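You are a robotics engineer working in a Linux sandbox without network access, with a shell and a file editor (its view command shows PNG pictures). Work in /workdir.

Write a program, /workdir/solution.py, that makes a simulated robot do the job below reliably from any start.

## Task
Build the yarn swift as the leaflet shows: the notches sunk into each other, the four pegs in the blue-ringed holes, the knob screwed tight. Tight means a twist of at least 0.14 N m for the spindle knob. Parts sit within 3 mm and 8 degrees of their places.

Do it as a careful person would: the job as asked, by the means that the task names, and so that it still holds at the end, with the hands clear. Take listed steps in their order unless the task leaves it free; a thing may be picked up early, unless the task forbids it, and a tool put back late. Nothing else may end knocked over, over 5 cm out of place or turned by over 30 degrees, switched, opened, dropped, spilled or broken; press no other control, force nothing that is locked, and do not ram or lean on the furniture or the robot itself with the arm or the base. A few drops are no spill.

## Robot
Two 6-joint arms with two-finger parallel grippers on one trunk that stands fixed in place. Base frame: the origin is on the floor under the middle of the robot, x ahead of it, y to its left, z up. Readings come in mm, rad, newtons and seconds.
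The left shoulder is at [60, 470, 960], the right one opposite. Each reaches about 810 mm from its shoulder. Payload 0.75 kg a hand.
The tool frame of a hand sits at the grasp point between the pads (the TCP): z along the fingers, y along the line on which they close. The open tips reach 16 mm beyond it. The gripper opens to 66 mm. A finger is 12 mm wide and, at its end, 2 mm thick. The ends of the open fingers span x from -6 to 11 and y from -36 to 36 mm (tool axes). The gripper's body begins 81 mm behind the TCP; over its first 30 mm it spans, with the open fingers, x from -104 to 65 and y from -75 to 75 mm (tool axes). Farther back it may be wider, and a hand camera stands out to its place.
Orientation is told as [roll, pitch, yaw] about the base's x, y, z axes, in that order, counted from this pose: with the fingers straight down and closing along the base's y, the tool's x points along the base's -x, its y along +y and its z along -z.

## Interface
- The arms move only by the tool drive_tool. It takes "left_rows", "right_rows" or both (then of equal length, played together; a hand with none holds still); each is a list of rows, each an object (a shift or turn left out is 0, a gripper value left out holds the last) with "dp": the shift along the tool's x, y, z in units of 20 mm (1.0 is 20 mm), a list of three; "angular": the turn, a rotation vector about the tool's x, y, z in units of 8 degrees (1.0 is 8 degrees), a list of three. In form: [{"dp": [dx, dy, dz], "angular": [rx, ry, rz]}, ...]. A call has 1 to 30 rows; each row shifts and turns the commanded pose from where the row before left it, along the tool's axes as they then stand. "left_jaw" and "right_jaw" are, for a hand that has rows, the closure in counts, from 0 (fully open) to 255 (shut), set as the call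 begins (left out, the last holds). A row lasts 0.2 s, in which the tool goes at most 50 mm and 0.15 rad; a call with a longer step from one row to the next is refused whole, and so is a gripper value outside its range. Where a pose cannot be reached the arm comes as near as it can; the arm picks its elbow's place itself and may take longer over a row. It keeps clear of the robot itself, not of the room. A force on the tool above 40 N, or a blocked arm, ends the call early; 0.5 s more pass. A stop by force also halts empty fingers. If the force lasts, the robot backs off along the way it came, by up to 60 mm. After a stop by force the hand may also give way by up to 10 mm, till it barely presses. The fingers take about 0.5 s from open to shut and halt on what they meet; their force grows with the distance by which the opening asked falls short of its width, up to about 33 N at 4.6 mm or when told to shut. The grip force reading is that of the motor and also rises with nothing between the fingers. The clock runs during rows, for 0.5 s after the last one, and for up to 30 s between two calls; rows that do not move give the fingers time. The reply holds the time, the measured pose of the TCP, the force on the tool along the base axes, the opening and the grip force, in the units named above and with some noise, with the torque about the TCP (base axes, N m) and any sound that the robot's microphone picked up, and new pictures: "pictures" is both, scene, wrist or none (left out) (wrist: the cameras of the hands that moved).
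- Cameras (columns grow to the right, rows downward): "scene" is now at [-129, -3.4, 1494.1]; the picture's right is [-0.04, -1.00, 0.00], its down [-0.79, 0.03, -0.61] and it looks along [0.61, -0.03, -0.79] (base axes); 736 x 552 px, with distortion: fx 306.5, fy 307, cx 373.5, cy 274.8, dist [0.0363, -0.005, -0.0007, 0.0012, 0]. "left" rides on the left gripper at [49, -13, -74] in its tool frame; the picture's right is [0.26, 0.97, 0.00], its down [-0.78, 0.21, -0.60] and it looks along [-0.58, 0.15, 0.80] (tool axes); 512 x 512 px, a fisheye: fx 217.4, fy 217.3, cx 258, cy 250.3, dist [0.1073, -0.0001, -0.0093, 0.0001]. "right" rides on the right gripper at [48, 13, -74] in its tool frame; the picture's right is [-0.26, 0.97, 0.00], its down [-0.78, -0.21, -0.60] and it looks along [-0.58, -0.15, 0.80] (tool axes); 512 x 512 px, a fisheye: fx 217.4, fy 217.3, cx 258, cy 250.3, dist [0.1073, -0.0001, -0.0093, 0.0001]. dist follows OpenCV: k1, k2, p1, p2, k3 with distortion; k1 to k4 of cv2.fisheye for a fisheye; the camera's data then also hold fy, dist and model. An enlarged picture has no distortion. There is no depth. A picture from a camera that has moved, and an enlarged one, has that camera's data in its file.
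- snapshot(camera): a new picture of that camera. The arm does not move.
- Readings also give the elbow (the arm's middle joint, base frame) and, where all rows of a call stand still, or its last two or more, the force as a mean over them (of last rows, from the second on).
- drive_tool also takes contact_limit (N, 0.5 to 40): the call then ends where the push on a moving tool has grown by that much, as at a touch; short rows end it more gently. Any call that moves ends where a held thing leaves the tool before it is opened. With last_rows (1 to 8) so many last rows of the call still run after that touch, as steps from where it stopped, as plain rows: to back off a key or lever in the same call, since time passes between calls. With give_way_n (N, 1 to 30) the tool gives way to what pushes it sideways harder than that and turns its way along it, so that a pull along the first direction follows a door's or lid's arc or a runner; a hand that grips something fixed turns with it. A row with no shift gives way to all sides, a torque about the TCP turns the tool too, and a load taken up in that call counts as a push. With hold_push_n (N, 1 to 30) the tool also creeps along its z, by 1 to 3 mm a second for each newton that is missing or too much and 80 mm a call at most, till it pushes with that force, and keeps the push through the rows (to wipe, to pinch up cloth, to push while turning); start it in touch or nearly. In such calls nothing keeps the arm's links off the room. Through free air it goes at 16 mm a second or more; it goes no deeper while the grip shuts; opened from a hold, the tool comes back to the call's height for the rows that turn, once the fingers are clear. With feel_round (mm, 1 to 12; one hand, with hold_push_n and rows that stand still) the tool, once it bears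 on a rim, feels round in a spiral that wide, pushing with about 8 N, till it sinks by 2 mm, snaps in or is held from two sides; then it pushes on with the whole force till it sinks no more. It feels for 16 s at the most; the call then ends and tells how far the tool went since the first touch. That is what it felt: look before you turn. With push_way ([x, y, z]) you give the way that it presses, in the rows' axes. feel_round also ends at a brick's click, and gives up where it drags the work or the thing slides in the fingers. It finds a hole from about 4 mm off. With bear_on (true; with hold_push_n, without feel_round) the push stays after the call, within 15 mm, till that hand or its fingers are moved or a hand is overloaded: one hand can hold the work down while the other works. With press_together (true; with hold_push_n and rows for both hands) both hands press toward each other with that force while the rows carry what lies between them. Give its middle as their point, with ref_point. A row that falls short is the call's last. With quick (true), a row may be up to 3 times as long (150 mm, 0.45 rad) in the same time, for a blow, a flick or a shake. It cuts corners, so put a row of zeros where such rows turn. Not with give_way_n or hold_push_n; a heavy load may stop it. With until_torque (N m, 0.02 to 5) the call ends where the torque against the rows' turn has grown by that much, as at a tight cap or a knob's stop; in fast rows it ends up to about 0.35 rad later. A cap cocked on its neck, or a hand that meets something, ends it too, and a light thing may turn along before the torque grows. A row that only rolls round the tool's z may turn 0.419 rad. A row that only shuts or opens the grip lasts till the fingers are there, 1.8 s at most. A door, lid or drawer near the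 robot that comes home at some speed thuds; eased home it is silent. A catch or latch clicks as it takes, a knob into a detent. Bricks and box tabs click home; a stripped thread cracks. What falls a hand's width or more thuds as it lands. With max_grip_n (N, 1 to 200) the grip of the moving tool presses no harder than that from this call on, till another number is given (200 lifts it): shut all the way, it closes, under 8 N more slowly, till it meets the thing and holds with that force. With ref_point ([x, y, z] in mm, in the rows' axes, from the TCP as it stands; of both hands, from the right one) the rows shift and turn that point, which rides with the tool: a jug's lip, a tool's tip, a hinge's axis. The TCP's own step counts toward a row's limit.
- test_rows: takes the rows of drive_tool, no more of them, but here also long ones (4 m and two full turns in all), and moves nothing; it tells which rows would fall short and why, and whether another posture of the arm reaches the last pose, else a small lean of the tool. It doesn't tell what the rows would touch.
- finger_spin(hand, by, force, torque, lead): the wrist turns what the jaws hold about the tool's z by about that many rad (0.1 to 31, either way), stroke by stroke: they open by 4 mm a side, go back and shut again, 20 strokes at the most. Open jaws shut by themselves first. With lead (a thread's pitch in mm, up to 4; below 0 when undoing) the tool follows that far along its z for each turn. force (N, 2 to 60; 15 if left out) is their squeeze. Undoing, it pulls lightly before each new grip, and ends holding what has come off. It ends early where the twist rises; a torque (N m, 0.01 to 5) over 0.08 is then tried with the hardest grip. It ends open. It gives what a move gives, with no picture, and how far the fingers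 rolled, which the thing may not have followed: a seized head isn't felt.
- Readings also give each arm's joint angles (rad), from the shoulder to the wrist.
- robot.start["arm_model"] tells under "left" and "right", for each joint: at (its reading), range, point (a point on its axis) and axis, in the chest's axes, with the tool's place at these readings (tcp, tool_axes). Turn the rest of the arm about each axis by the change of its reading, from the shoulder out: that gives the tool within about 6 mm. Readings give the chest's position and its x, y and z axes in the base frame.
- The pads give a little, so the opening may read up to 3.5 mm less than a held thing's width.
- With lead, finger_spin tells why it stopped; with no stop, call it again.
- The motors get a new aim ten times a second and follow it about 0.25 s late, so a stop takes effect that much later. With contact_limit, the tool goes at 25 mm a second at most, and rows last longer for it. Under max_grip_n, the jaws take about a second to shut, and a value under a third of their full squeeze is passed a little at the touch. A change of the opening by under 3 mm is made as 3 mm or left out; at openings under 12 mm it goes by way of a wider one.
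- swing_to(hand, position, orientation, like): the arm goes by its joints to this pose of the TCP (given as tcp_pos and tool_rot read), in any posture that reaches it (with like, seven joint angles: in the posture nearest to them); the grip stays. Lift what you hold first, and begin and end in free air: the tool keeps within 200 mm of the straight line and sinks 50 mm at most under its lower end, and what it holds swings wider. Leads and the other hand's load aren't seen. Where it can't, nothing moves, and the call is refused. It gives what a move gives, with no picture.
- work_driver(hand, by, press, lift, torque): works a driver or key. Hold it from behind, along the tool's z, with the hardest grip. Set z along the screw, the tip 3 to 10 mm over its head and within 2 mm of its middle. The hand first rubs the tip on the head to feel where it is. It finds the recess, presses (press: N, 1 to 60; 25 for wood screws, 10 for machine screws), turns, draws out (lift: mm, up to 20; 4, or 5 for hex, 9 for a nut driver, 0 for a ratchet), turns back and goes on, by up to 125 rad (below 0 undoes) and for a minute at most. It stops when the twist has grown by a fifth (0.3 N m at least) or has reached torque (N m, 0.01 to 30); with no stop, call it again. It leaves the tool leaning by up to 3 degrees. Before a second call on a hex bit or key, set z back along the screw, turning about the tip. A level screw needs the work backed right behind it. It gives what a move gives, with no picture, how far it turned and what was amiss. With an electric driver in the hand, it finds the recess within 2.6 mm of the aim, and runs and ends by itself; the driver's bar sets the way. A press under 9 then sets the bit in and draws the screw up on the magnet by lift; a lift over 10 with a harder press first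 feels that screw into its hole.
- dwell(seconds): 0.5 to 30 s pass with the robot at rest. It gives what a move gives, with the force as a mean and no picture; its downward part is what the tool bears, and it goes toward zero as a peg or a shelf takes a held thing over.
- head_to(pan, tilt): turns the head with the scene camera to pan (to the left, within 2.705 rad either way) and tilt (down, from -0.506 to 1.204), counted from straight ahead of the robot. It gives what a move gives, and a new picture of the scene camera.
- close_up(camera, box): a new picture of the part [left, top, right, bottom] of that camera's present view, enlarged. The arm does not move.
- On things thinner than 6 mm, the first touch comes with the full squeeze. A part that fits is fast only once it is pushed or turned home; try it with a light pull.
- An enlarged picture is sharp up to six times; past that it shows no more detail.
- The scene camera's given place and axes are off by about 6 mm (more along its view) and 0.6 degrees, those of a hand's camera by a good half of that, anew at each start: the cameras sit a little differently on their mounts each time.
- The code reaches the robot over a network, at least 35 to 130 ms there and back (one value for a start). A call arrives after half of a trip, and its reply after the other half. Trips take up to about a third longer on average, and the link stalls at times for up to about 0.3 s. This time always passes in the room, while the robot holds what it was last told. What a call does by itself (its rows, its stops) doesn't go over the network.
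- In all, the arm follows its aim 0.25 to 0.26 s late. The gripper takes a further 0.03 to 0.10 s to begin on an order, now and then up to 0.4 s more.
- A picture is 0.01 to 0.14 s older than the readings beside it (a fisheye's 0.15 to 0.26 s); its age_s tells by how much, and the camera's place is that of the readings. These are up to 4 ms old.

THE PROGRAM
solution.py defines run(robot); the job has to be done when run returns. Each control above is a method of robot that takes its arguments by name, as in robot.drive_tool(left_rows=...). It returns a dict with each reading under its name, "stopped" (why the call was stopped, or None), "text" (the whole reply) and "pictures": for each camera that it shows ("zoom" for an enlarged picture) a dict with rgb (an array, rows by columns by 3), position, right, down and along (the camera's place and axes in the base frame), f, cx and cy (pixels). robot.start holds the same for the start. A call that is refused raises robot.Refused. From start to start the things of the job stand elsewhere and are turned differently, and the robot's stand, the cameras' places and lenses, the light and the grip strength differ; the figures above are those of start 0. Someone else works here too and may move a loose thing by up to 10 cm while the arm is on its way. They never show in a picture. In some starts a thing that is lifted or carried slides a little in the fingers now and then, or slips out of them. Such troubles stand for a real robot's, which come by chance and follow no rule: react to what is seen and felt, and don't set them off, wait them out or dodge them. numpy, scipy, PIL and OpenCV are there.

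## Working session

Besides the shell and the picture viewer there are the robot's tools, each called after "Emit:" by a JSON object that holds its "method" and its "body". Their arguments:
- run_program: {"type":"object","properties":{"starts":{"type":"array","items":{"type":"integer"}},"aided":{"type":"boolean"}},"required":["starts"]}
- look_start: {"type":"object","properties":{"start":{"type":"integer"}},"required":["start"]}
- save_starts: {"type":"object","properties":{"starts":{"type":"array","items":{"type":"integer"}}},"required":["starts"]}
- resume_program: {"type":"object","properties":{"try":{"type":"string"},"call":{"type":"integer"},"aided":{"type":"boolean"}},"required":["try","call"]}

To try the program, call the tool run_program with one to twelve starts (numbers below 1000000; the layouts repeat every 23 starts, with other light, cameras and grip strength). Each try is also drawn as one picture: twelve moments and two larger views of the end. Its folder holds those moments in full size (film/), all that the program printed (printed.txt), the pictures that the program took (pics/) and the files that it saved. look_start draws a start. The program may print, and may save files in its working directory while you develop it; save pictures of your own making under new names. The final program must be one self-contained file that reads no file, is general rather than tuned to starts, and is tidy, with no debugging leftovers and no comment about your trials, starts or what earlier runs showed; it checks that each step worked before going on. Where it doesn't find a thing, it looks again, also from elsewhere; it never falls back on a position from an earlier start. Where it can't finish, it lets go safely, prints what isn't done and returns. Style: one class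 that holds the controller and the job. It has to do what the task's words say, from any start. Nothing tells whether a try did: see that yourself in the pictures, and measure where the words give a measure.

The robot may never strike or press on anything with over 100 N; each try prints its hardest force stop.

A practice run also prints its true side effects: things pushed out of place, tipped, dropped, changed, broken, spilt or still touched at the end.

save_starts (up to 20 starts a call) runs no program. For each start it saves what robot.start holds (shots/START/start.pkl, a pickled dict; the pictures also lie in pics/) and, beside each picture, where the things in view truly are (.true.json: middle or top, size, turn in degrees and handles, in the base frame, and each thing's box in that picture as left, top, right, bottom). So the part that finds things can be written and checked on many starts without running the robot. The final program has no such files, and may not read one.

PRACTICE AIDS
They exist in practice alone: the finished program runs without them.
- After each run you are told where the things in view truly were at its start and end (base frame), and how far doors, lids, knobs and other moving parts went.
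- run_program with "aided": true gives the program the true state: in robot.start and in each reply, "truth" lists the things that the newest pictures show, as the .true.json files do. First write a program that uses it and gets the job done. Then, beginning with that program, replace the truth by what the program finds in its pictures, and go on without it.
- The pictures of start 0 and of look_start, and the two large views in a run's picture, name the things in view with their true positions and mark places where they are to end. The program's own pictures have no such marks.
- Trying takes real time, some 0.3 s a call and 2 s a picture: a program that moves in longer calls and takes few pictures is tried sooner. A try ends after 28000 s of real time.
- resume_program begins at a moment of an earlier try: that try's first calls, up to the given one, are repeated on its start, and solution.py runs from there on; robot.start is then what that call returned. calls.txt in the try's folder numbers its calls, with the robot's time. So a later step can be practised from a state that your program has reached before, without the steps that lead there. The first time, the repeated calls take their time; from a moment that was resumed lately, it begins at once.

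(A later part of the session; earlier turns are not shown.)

```bash
cd /workdir && cat src/d_plan.py src/e_job.py
```

```text
# ---------------------------------------------------------------- room to move

PINCH = np.array([1.0, 0.0, 8.0])
TIPS = np.array([[-2.3, 0.0, 16.2], [8.1, 0.0, 16.2]])
FULL_GAP = 66.0
FINGER_BALLS = np.array([(x, y, z, radius) for xs, y, z, radius in (
    ((0.5, 5.5), 1.0, 13.5, 2.5), ((-2, 7), 2.5, 6, 3.5), ((-3, 6), 5, -2, 5), ((-4, 6), 7.5, -12, 7.5),
    ((-6, 8), 13, -27, 12), ((-9, 9), 20, -46, 16), ((-12, 8), 22, -68, 18)) for x in xs])
HAND_BALLS = np.array([(x, y, -99, 19) for x in (-15, 15) for y in (-58, -29, 0, 29, 58)] + [
    (47, -10, -90, 21), (47, 10, -90, 21), (-78, -12, -106, 27), (-78, 12, -106, 27), (-50, 0, -122, 32),
    (0, 0, -140, 45), (0, 0, -200, 45)], float)


def finger_balls(gap):
    balls = FINGER_BALLS + (0, gap / 2, 0, 0)
    return np.vstack([balls, balls * (1, -1, 1, 1)])


def part_balls(part):
    """Balls (x, y, z, radius) that roughly fill a part, in its own axes."""
    balls = []
    for solid in part.solids:
        low, high = solid.corners.min(0), solid.corners.max(0)
        radius = max((high - low).min() / 2, 4.0)
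        counts = np.ceil((high - low) / (2.5 * radius)).astype(int)
        steps = [np.linspace(a + radius, b - radius, n) if n > 1 else [(a + b) / 2] for a, b, n in zip(low, high, counts)]
        balls += [(*point, radius) for point in itertools.product(*steps)]
    return np.array(balls)


def spread_balls(poses, balls):
    """The balls as each of these poses carries them."""
    centres = np.einsum('kij,nj->kni', poses[:, :3, :3], balls[:, :3]) + poses[:, None, :3, 3]
    return np.dstack([centres, np.broadcast_to(balls[:, 3], centres.shape[:2])])


def balls_of(part):
    return spread_balls(world(part)[None], part_balls(part))


def arm_balls(arm, poses):
    """The hand without its fingers, and the forearm, at each of these tool poses."""
    swing, lift = solve(arm, poses).T[:2]
    way = np.column_stack([np.cos(swing) * np.cos(lift), np.sin(swing) * np.cos(lift), -np.sin(lift)])
    hand = spread_balls(poses, HAND_BALLS)
    elbow = np.column_stack([arm.shoulder + arm.lengths[1] * way, np.full(len(poses), 40.0)])
    share = np.array([0.2, 0.4, 0.6, 0.8, 1.0])[:, None]
    return np.hstack([hand, hand[:, -1:] * (1 - share) + elbow[:, None] * share])


def room(balls, bodies, enough=30.0):
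    """For each set of balls, the least distance to any of the bodies, up to enough."""
    least = np.full(balls.shape[:2], enough)
    for body in bodies:
        local = carry(inverse(world(body)), balls[..., :3])
        reach = balls[..., 3:] + enough
        near = ((local > body.low - reach) & (local < body.high + reach)).all(-1)
        for solid in body.solids if near.any() else ():
            low, high = solid.corners.min(0), solid.corners.max(0)
            beyond = np.abs(local[near] - (low + high) / 2) - (high - low) / 2
            if solid.kind != 'wedge':
                beyond = np.column_stack([np.hypot(*local[near].T[:2]) - high[0], beyond[:, 2]])
            distance = np.linalg.norm(np.maximum(beyond, 0), axis=1) + np.minimum(beyond.max(1), 0)
            least[near] = np.minimum(least[near], distance - balls[near][:, 3])
    return least.min(1)


def strain(arm, poses):
    """How awkward each tool pose is for the arm; inf where it is out of reach."""
    joints = solve(arm, inverse(error_terms(arm, arm.joints)[2]) @ poses) - arm.errors[0]
    margin = np.minimum(joints - arm.lowest, arm.highest - joints)
    cost = 12 * np.maximum(0.85 - joints[..., 2], 0) ** 2 + 3 * np.maximum(0.55 - margin[..., 5], 0)
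    cost += 3 * np.maximum(0.7 - joints[..., 4], 0) + 0.3 * np.maximum(np.abs(joints[..., 3]) - 0.7, 0)
    cost += 12 * (np.maximum(1 - margin / (0.2, 0.08, 0.2, 0.3, 0.3, 0.3), 0) ** 2).sum(-1)
    return np.where((margin > 0.03).all(-1), cost, np.inf)


def crowding(distance, wanted):
    return np.where(distance > 0, 3 * np.maximum(1 - distance / wanted, 0) ** 2, np.inf)


def grip_at(point, heading, lean, up):
    """A tool that pinches this point; if it leans, it is raised till its tips reach no deeper for that."""
    pose = tool_pose(point, heading, lean) @ rigid(-PINCH)
    dip = ((point - carry(pose, TIPS)) @ up).max()
    return moved(pose, max(dip - (TIPS[0, 2] - PINCH[2]), 0) * up)


def is_bar(part):
    return part.name.endswith(('foot', 'arm'))


def is_stick(part):
    return part.name.startswith(('peg', 'post'))


def is_peg(part):
    return part.name.startswith('peg')


def width_of(part):
    return 14.0 if is_stick(part) else part.high[1] - part.low[1]


def rolled(bar, quarters):
    """A turn of a bar about its long middle line."""
    return rigid(bar.top / 2 * UP, (quarters * np.pi / 2, 0, 0)) @ rigid(-bar.top / 2 * UP)


def rests_of(part):
    """The ways a part can rest on the table: its pose about the middle of its footprint, and its size there."""
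    (x0, _, _), (x1, _, height), width = part.low, part.high, width_of(part)
    rests = [] if is_stick(part) else [(rigid((-(x0 + x1) / 2, 0, 0)), (x1 - x0, width, min(height, 24)))]
    if is_stick(part) or part.name in ('spacer', 'knob'):
        rests.append((rigid((-height / 2, 0, width / 2), (0, np.pi / 2, 0)), (height, width, width)))
    for quarters in (1, -1, 2)[:2 if part.name == 'long foot' else 3 * is_bar(part)]:
        size = (x1 - x0, width, part.top) if quarters == 2 else (x1 - x0, part.top, width)
        rests.append((rigid((-(x0 + x1) / 2, 0, (size[2] - part.top) / 2)) @ rolled(part, quarters), size))
    return rests


def grips_of(part, to_mount, up=UP):
    """The ways to hold a part that lies with this side up: tool poses in its axes, and how much each is to be avoided."""
    headings, face = np.arange(24) * 15 * DEG, np.eye(4)
    if is_bar(part):
        quarters = round(np.arctan2(-up[1], up[2]) / (np.pi / 2))
        face, balance = rolled(part, quarters), 34 if part.name == 'long foot' else 0
        height = 16 if quarters % 2 else 14 if to_mount and part.name in ('short foot', 'upper arm') else 11
        ways = [((balance + x, 0, height), heading, lean, (x / (60 if quarters else 30)) ** 2)
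                for x in ((0,) if to_mount else (-75, -50, -25, 0, 25, 50, 75, 100, -100))
                for heading in (0, np.pi) for lean in (-25, -12, 0, 12, 24, 35, 45) if abs(balance + x) > 30 or not quarters]
    elif up[2] < 0.5:
        points = [(0, 0, z) for z in (24, 86)] if is_stick(part) else [(0, 0, part.high[2] / 2)]
        ways = [(point + 2 * up, heading, sign * lean, 0) for point in points
                for heading, sign in ((0, 1), (np.pi, -1)) for lean in (48, 55, 62, 76, 90, 104, 118, 132)]
    elif is_stick(part):
        ways = [((0, 0, 50), heading, lean, (lean < 20) * 1.0) for heading in headings for lean in (0, 12, 24, 34, 44)]
    elif to_mount and part.name == 'knob':
        ways = [((-PINCH[0] * np.cos(heading), -PINCH[0] * np.sin(heading), 12), heading, 0, 0) for heading in headings]
    else:
        height = {'spacer': 20, 'washer': 9.7, 'knob': 12}[part.name]
        ways = [((0, 0, height), heading, lean, 0) for heading in headings for lean in (-25, 0, 12, 24, 36, 44, 51)]
    grips = face @ np.array([grip_at(point, heading, lean * DEG, up @ face[:3, :3]) for point, heading, lean, _ in ways])
    leans = np.arccos(np.clip(-grips[:, :3, 2] @ up, -1, 1))
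    return grips, np.array([way[3] for way in ways]) + (leans / (35 * DEG)) ** 2


def span_of(part, grip):
    """How thick a part is between the fingers."""
    return part.top if is_bar(part) and abs(grip[2, 1]) > 0.7 else width_of(part)


def turns_of(part):
    """The turns about its own axis that a part may have on its seat."""
    count = 1 if part.name == 'long foot' else 2 if is_bar(part) or part.name == 'post' else 8 if is_peg(part) else 24
    return np.array([flat(0, 0, 0, 2 * np.pi * k / count) for k in range(count)])


def with_twist(cost):
    """The cost of each of a peg's turns. It slides in at every other one, and a twist to the next wedges it."""
    return (cost + np.minimum(np.roll(cost, 1, -1), np.roll(cost, -1, -1))) / 2 + np.tile([np.inf, 0], 4)


def bar_balls(x0, x1, radius, z, yaw=0.0):
    along = np.linspace(x0 + radius, x1 - radius, int((x1 - x0) / 22))
    return np.column_stack([along * np.cos(yaw), along * np.sin(yaw), 0 * along + z, 0 * along + radius])


def flats(xs, ys, yaws):
    return np.array([flat(x, y, TABLE, yaw) for x in xs for y in ys for yaw in yaws])


# What the swift takes up, in the long foot's axes: its feet, and its arms with the pegs.
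FEET = np.vstack([bar_balls(-120, 200, 19, 10), bar_balls(-120, 120, 19, 10, np.pi / 2)])
CROWN = np.vstack([bar_balls(-160, 160, 16, 59, yaw) for yaw in (np.pi / 4, -np.pi / 4)])
SHADE = CROWN * (1, 1, 0.2, 1)

# The steps of the leaflet: what each part sits on, where, and how far above its seat it first meets it.
SEATS = {
    'short foot': ('long foot', flat(0, 0, 0, np.pi / 2), 80), 'spacer': ('long foot', flat(0, 0, 20), 70),
    'lower arm': ('long foot', flat(0, 0, 50, np.pi / 4), 40), 'upper arm': ('lower arm', flat(0, 0, 0, np.pi / 2), 31),
    'washer': ('long foot', flat(0, 0, 68), 22), 'knob': ('long foot', flat(0, 0, 78), 12),
    'peg 1': ('lower arm', flat(RING_RADIUS, 0, 2), 16), 'peg 2': ('lower arm', flat(-RING_RADIUS, 0, 2), 16),
    'peg 3': ('upper arm', flat(RING_RADIUS, 0, 2), 16), 'peg 4': ('upper arm', flat(-RING_RADIUS, 0, 2), 16),
    'post': ('long foot', flat(POST_RADIUS, 0, 4), 16),
}
STEPS = ['overview', 'long foot', *SEATS, 'final check']
SEEK_ORDER = ['block', 'long foot', 'upper arm', 'lower arm', 'short foot', 'spacer', 'washer', 'knob', 'post',
              'peg 1', 'peg 2', 'peg 3', 'peg 4']


def place_of(name):
    """A part's place in the finished swift, in the long foot's axes."""
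    return place_of(SEATS[name][0]) @ SEATS[name][1] if name in SEATS else np.eye(4)


def drop_of(part):
    """How high above its seat the fingers leave a part: a bar may cross under them, a thread hold it up."""
    return {'short foot': 14.0, 'upper arm': 12.0, 'knob': 7.0}.get(part.name, 0.0)


def off_axis(knob):
    """Whether the held knob is too far off the wrist's axis to be screwed on."""
    return np.hypot(*carry(knob.pose, (0, 0, 6))[:2]) > 3 or tilt_of(TOOL_DOWN @ knob.pose[:3, :3]) > 6 * DEG


def in_the_way(part, sites, margin=0.0):
    """For each place of the long foot, whether this part would hinder the work there."""
    clear = room(spread_balls(sites, FEET[:14] if part.name == 'short foot' else FEET), [part])
    if part.name in ('upper arm', 'washer', 'knob'):
        clear = np.minimum(clear, room(spread_balls(sites, SHADE), [part], 60) - (0 if is_bar(part) else 28))
    return clear < margin + (14 if is_bar(part) else 24)


# ---------------------------------------------------------------- the job

MEETING = (380, 0, 1030)
STROKE = 1.5 * np.pi
SNUG, TIGHT = 0.1, 0.24
PATIENCE = 8

# Where to aim, try after try, when a part catches: x and y at a hole, the yaw in degrees at a notch.
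PROBES = [(0, 0, 0), (0, 0, 0), (1.5, 0, 0.8), (-1.5, 0, -0.8), (0, 1.5, 0), (0, -1.5, 1.5), (0, 0, -1.5),
          (2, 2, 0.5), (-2, -2, -0.5), (-2, 2, 2.2), (2, -2, -2.2), (0, 0, 0)]

# From where the left hand looks over the table: x, y, heading and lean in degrees. The right hand mirrors it.
VIEWPOINTS = [(430, 330, -20, 0), (400, 140, -100, 0), (480, 250, -20, 25), (400, 430, 70, 0)]
CORNER_VIEWPOINTS = [(330, 40, -175, 10), (330, 330, -160, 10), (560, 420, 0, 25), (500, 90, -40, 25)]


class Setback(Exception):
    """A step has not worked; it may be tried again after a new look at the table."""


class SwiftBuilder:
    """Keeps a model of the table true to the pictures, and moves the arms to build the swift."""

    def __init__(self, robot):
        self.robot = robot
        self.arms = [make_arm(robot.start, side) for side in SIDES]
        self.parts = kit()
        self.foot, self.block = self.parts['long foot'], self.parts['block']
        self.missing, self.done, self.homes = set(self.parts), set(), {}
        self.head = frame('head')
        self.stand = frame('stand', [box('unknown', -300, 182, -640, 640, 780, 837)])
        self.leaflet = frame('leaflet', [box('unknown', 0, 200, -205, 205, 0, 60),
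                                         box('unknown', 15, 190, -205, 205, 60, 140),
                                         box('unknown', 40, 160, -205, 205, 140, 270)])
        self.leaflet.pose = flat(2000, 0, TABLE)
        self.table = self.site = None
        self.note(robot.start)

    # ------------------------------------------------------------ moving

    def note(self, reply):
        for arm in self.arms:
            arm.joints, arm.gap = solve(arm, read_pose(reply, arm.side)), reply[arm.side + '_finger_gap']
            arm.hand.pose = true_pose(arm, arm.joints)
            for blade, sign in zip(arm.fingers, (1, -1)):
                blade.pose = rigid((0, sign * arm.gap / 2, 0))
        return reply

    def lead(self, arm, commands, gap=None, **options):
        """Sends the arm through these joint commands. Tells whether it was stopped."""
        poses = [chain(arm, arm.command)[0]]
        for command in commands:
            only_rolls = np.abs(command - arm.command)[:5].max() < 1e-9
            poses += between(poses[-1], chain(arm, command)[0], 45, 0.4 if only_rolls else 0.14)
            arm.command = command
        rows = rows_through(poses) + [{}] * (2 if gap is None else 4)
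        if gap is not None:
            options[arm.side + '_jaw'] = int(np.clip((FULL_GAP - gap) * 255 / FULL_GAP, 0, 255))
            arm.shut = gap == 0
        for first in range(0, len(rows), 30):
            reply = self.note(self.robot.drive_tool(**{arm.side + '_rows': rows[first:first + 30]}, **options))
            fell_short = 'out of reach' in reply['text']
            if reply['stopped'] or fell_short:
                self.anchor(arm)
                break
        if arm.held and arm.gap < arm.held_gap - 5:
            part, arm.held = arm.held, None
            part.parent, part.pose = arm.source
            self.missing.add(part.name)
            raise Setback(f'the {part.name} has slipped out of the fingers')
        if fell_short:
            raise Setback(f'the {arm.side} hand has fallen short of its aim')
        return bool(reply['stopped'])

    def anchor(self, arm):
        """Tells the arm by numbers to stay where it is, so that all later rows start from a known command."""
        arm.command = command_for(arm, arm.joints, 0)
        pose = chain(arm, arm.command)[0]
        angles = Rotation.from_matrix(pose[:3, :3] @ TOOL_DOWN).as_euler('xyz')
        self.note(self.robot.swing_to(hand=arm.side, position=pose[:3, 3].tolist(), orientation=angles.tolist()))
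        arm.lag_doubt[:, 0, 0] += 0.005 ** 2

    def drive(self, arm, path, gap=None, free=True):
        """Leads the arm through these joint readings, allowing for its droop and its joints' friction."""
        before, last, way, commands = arm.joints, arm.joints, np.zeros(6), []
< truncated lines 302-391 >
...spread_balls(shifts, balls), above, 14).min()

        ways = [UP + slant * unit(pose[:3, 0] * (1, 1, 0)) for slant in (0, 0.6, -0.6, 1.2, -1.2, 2, -2)]
        return max(ways, key=lambda way: clear(way) - 4 * np.linalg.norm(way))

    def park(self, arm):
        goal = tool_pose((230, SIDES[arm.side] * 660, 1000), SIDES[arm.side] * 45 * DEG)
        if np.linalg.norm(arm.hand.pose[:3, 3] - goal[:3, 3]) > 40 and not arm.held:
            self.travel(arm, goal)

    # ------------------------------------------------------------ seeing

    def scenery(self):
        hands = [node for arm in self.arms for node in arm.fingers + [arm.hand]]
        return self.things() + [self.stand, self.leaflet] + hands

    def play(self, part):
        """How far a part may have gone since it was last seen, as a covariance in its own axes."""
        if self.holder(part):
            return doubt_of(2, 2, 0.04, 0.04 if is_bar(part) else 0.001)
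        if part.parent is None:
            return sliding(part, 2)
        return doubt_of(0.3, 0.2, 0.005, {'lower arm': 0.05, 'upper arm': 0.01, 'short foot': 0.01}.get(part.name, 0))

    def scene_picture(self):
        for arm in self.arms:
            self.park(arm)
        wide = self.note(self.robot.head_to(pan=0, tilt=0.9))['pictures']['scene']
        tiles = []
        for span in ((-780, -230), (-270, 270), (230, 780)):
            corners = [(x, y, z) for x, z in ((210, TABLE), (780, TABLE + 60)) for y in span]
            pixels = project(wide, carry(inverse(given_pose(wide)), corners))[0]
            edges = np.clip(np.r_[pixels.min(0), pixels.max(0)], 0, wide['rgb'].shape[1::-1] * 2)
            tiles.append(self.robot.close_up(camera='scene', box=edges.round().tolist())['pictures']['zoom'])
        if self.table is None:
            self.head.pose = given_pose(wide)
        return develop(stitch(tiles), self.head)

    def snapshot(self, arm):
        return develop(self.robot.snapshot(camera=arm.side)['pictures'][arm.side], arm.camera)

    def find_table(self, picture):
        """The table's outline and the place of the leaflet."""
        look, seen, green = plan_view(picture, TABLE)
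        self.table = cv2.convexHull(GRID[largest(green)][:, :2].astype(np.float32))
        paper = seen & ~green & (likeness(look, 'nylon') > 0.3) & self.on_table(GRID) & (GRID[..., 0] > 450)
        paper = largest(cv2.morphologyEx(paper.astype(np.uint8), cv2.MORPH_OPEN, np.ones((5, 5))))
        columns = np.flatnonzero(paper.any(0))
        if len(columns) * CELL < 200:
            return
        front = GRID[paper.argmax(0)[columns], columns]
        lines = [(slope, np.median(front[:, 0] - slope * front[:, 1])) for slope in np.arange(-0.7, 0.7, 0.01)]
        slope, x = min(lines, key=lambda line: np.minimum(np.abs(front[:, 0] - np.polyval(line, front[:, 1])), 10).sum())
        y = np.mean(np.percentile(front[np.abs(front[:, 0] - x - slope * front[:, 1]) < 8, 1], (0, 100)))
        self.leaflet.pose = flat(x + slope * y, y, TABLE, -np.arctan(slope))

    def on_table(self, points, margin=0.0):
        corners = self.table[:, 0].astype(float)
        inward = unit(np.roll(corners, -1, 0) - corners)[:, ::-1] * (-1, 1)
        return (np.asarray(points)[..., :2] @ inward.T - (inward * corners).sum(1)).min(-1) > margin

    def locate(self, picture, part):
        """Fits a part, with all it carries, to a picture, starting near its place in the model.

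        Returns the share of its borders that were found, and how many were expected."""
        bodies, is_long = self.scenery(), (part.high - part.low).max() > 100
        if self.holder(part):
            slides = spread(rigid(PINCH), (14, 2), 0, (14, 2), 0, (0.4, 0.04), 0)
            poses, doubt = [slide @ rigid(-PINCH) @ part.pose for slide in slides], self.play(part)
        elif part.parent is None:
            level = flat(*part.pose[:3, 3], yaw_of(part.pose) if is_bar(part) else 0)
            slides = spread(level, (45 if is_bar(part) else 9, 3), (9, 3), 0, 0, 0, (0.05, 0.025) if is_long else 0)
            poses, doubt = [slide @ inverse(level) @ part.pose for slide in slides], sliding(part, 6)
        elif part.name == 'lower arm' and part.name in self.done:
            poses, doubt = spread(part.pose, 0, 0, 0, 0, 0, (1.56, 0.02)), self.play(part)
        else:
            poses = spread(part.pose, 0, 0, (21, 1.5), 0, 0, (0.6, 0.03) if is_bar(part) else 0)
            doubt = doubt_of(1, 3, 0.03, 0.03 * is_bar(part))
        search(picture, bodies, part, poses)
        tally = fit([picture], bodies, [(part, doubt)], (6, 3, 2))[0]
        count, found = sum(tally[body.name] for body in self.things() if carries(part, body))
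        return found / max(count, 15), count

    def places_for(self, picture, part):
        """Where a missing part may be, by the picture's colours: (score, parent, pose)."""
        places = [(0.7, part.parent, part.pose)] if part.pose[2, 3] or part.parent else []
        if part.name == self.next_step() and part.name in SEATS:
            places.append((0.7, self.parts[SEATS[part.name][0]], SEATS[part.name][1]))
        eye = world(picture['camera'])[:3, 3]
        for rest, (length, width, height) in rests_of(part):
            look, seen, _ = plan_view(picture, TABLE + height / 2)
            chance = likeness(look, list(LOOKS)[part.solids[0].material]) * seen
            chance *= picture['camera'] is not self.head or self.on_table(GRID, -10)
            cells = chance > 0.1
            chance[cells] *= trace(self.scenery(), eye, unit(GRID[cells] + (TABLE + height / 2) * UP - eye))[2] < 0
            count = 2 if part is self.foot or is_stick(part) else 12 if tilt_of(rest) > 1 and not is_bar(part) else 1
            yaws = np.arange(count) * 2 * np.pi / count
            for score, place in patches(chance, length, width, 3):
                for level in (place @ flat(0, 0, TABLE, yaw) for yaw in yaws):
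                    places.append((score, None, level @ rest))
                    raised = perch(level, length, eye, self.things())
                    if raised[2, 3] > TABLE + 4 and tilt_of(raised) < 0.45:
                        places.append((score - 0.05, None, raised @ rest))
        return places

    def seek(self, picture):
        """Looks for the missing parts all over a picture."""
        for name in [name for name in SEEK_ORDER if name in self.missing]:
            part = self.parts[name]
            if part.parent is not None and part.parent.name in self.missing or self.block.name in self.missing and is_stick(part):
                continue
            best = (0.0, part.parent, part.pose)
            places = self.places_for(picture, part)
            self.missing.remove(name)
            for score, part.parent, part.pose in places:
                match = self.locate(picture, part)[0]
                if match > 0.6 and room(balls_of(part), [self.leaflet])[0] > -12:
                    best = max(best, (match + score - (0.04 if is_bar(part) else 0.2) * (tilt_of(part.pose) > 1), part.parent, part.pose),
                               key=lambda option: option[0])
            score, part.parent, part.pose = best
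            if not score:
                self.missing.add(name)
            elif part is self.block and self.parts['post'].parent is None and 'post' in self.missing:
                self.find_sticks(picture)
                return self.seek(picture)

    def find_sticks(self, picture):
        """Finds which holes of the block hold the pegs and the post."""
        holes = [flat(k * BLOCK_PITCH, 0, 8) for k in range(-2, 3)]
        shafts = np.array([carry(self.block.pose @ hole, np.outer(np.arange(30, 90, 5), UP)) for hole in holes])
        look = looks_of(sample(picture['balanced'], project(picture, carry(inverse(world(picture['camera'])), shafts))[0]))
        red = likeness(look, 'red').mean(1).argmax()
        for stick, hole in zip(filter(is_stick, self.parts.values()), [holes.pop(red)] + holes):
            stick.parent, stick.pose = self.block, hole
            self.missing.discard(stick.name)

    def survey(self):
        """Checks with the scene camera that every part is where the model has it, and looks for those that are not."""
        picture = self.scene_picture()
        if self.table is None:
            self.find_table(picture)
            self.seek(picture)
        if 'lower arm' in self.done and self.foot.name not in self.missing:
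            self.follow_arms(picture)
        free = [(part, sliding(part, 8) if part.parent is None else self.play(part)) for part in self.things()]
        priors = [part.pose for part, _ in free]
        tally = fit([picture], self.scenery(), [(self.head, doubt_of(5, 7, 0.01, 0.01))] + free, (6, 3, 2, 2))[0]
        for (part, _), prior in zip(free, priors):
            count, found = tally[part.name]
            if found < 0.55 * count - 4 and not self.holder(part):
                part.pose = prior
                if part.parent is None or is_stick(part):
                    self.missing.add(part.name)
        self.seek(picture)
        return picture

    def follow_arms(self, picture):
        """Finds how far the mounted arms have swung about the spindle."""
        cross = self.parts['lower arm']
        before = cross.pose
        found = self.locate(picture, cross)[0] > 0.5
        cross.pose = flat(0, 0, before[2, 3], yaw_of(cross.pose)) if found else before

    def look(self, arm, loose=None, picture=None):
        """Fits the hand and the parts to a picture of its camera and learns the arm's errors from it.

        loose is a part that may have moved more than usual. Returns, per part, the share of its borders found."""
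        picture = picture or self.snapshot(arm)
        keep = np.r_[np.ones(24), np.full(6, error_terms(arm, arm.joints)[4])]
        arm.errors, arm.seen_at = arm.errors * keep.reshape(5, 6), arm.joints
        arm.doubt = arm.doubt * np.outer(keep, keep) + np.diag((1.03 - keep ** 2) * (np.arange(30) >= 24)
                                                              * ERROR_SIGMAS.ravel() ** 2)
        arm.hand.pose = expected = true_pose(arm, arm.joints)
        slopes, bodies = error_slopes(arm), self.scenery()
        doubt = slopes @ arm.doubt @ slopes.T
        free = [(arm.hand, doubt)] + [(part, sliding(part, 4.5) if part is loose else self.play(part))
                                      for part in self.things()]
        priors = [arm.hold if node is arm.held else node.pose for node, _ in free]
        if np.trace(doubt[3:, 3:]) > 0.03 ** 2:
            turns = spread(np.eye(4), 0, 0, 0, (0.18, 0.02), (0.18, 0.02), (0.15, 0.03))
            search(picture, bodies, arm.hand, [expected @ arm.camera.pose @ turn @ inverse(arm.camera.pose)
                                               for turn in turns], 4)
        tally, covariance = fit([picture], bodies, free, (14, 7, 3, 2), priors)
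        shares = {name: found / max(count, 10) for name, (count, found) in tally.items()}
        count, found = sum((tally[part.name] for part in self.things(arm.hand)), np.zeros(2))
        agrees = found > 0.5 * count + 10
        for (node, _), prior in zip(free[1:], priors[1:]):
            unseen = shares[node.name] < 0.4 and not any(child.parent is node for child in self.things())
            if unseen or not (agrees or node is arm.held):
                node.pose = prior
        if agrees:
            gain = arm.doubt @ slopes.T @ np.linalg.inv(doubt)
            arm.errors = arm.errors + (gain @ twist_of(inverse(expected) @ arm.hand.pose)).reshape(5, 6)
            arm.doubt = arm.doubt - gain @ (doubt - covariance[:6, :6]) @ gain.T
        arm.hand.pose = true_pose(arm, arm.joints)
        if arm.held:
            self.follow_slide(arm, picture, shares[arm.held.name])
        return shares

    def follow_slide(self, arm, picture, share):
        """Takes the held part's place in the fingers anew if it has slid."""
        part, fitted = arm.held, arm.held.pose
        wary, gain = (0.99, 0.015) if is_stick(part) else (0.6, 0.1)
        if share < wary and self.locate(picture, part)[0] < max(share + gain, 0.5):
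            part.pose = fitted
        slide = twist_of(inverse(rigid(PINCH)) @ part.pose @ inverse(arm.hold) @ rigid(PINCH))
        if np.linalg.norm(slide / (2.5, 2.5, 2.5, 0.045, 0.045, 0.045)) > 1:
            arm.hold = part.pose

    def look_at(self, arm, part):
        """A look that has to show this part, which may have been pushed a little."""
        picture = self.snapshot(arm)
        if self.look(arm, lineage(part)[-1], picture).get(part.name, 0) < 0.45:
            if is_stick(part) and self.locate(picture, part)[0] > 0.6:
                return
            if part.parent is None and part is not self.foot:
                self.missing.add(part.name)
                self.seek(picture)
            raise Setback(f'the {part.name} is not where it was')

    def view_from(self, arm, x, y, heading, lean):
        sign = SIDES[arm.side]
        self.park(self.other(arm))
        self.travel(arm, tool_pose((x, sign * y, 940), sign * heading * DEG, lean * DEG), FULL_GAP)
        return self.snapshot(arm)

    def look_for_missing(self):
        """Looks with the hands' cameras for the parts that the scene camera does not find."""
        for arm, viewpoint in itertools.product(self.arms, CORNER_VIEWPOINTS + VIEWPOINTS):
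            if self.missing and not any(arm.held for arm in self.arms):
                picture = self.view_from(arm, *viewpoint)
                self.look(arm, picture=picture)
                self.seek(picture)

    def calibrate(self, arm):
        """Learns how the camera sits on the hand and how the arm errs."""
        mount = doubt_of(4, 4, 0.005, 0.005)
        for viewpoint in VIEWPOINTS:
            picture, before = self.view_from(arm, *viewpoint), arm.camera.pose
            if np.trace(mount) > 9:
                search(picture, arm.fingers, arm.camera,
                       [moved(arm.mount, shift) for shift in itertools.product(np.arange(-12, 13, 1.5), repeat=3)])
            tally, covariance = fit([picture], arm.fingers, [(arm.camera, mount)], (5, 3, 2), [before])
            if tally['finger'][1] > 0.6 * tally['finger'][0]:
                mount = covariance
            else:
                arm.camera.pose = before
            self.look(arm, picture=picture)

    def sits(self, picture, part, slack):
        """Whether a part is seen on its seat; if so the model puts it right there, else where it is seen."""
        seat = part.pose
        share, count = self.locate(picture, part)
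        off = inverse(seat) @ part.pose
        if count < 15 or share > 0.45 and off[2, 3] < slack and tilt_of(off) < 6 * DEG:
            part.pose = flat(*seat[:3, 3], yaw_of(part.pose if part.name == 'lower arm' and count >= 15 else seat))
            return True
        if share <= 0.45:
            part.pose = seat
        return False
```

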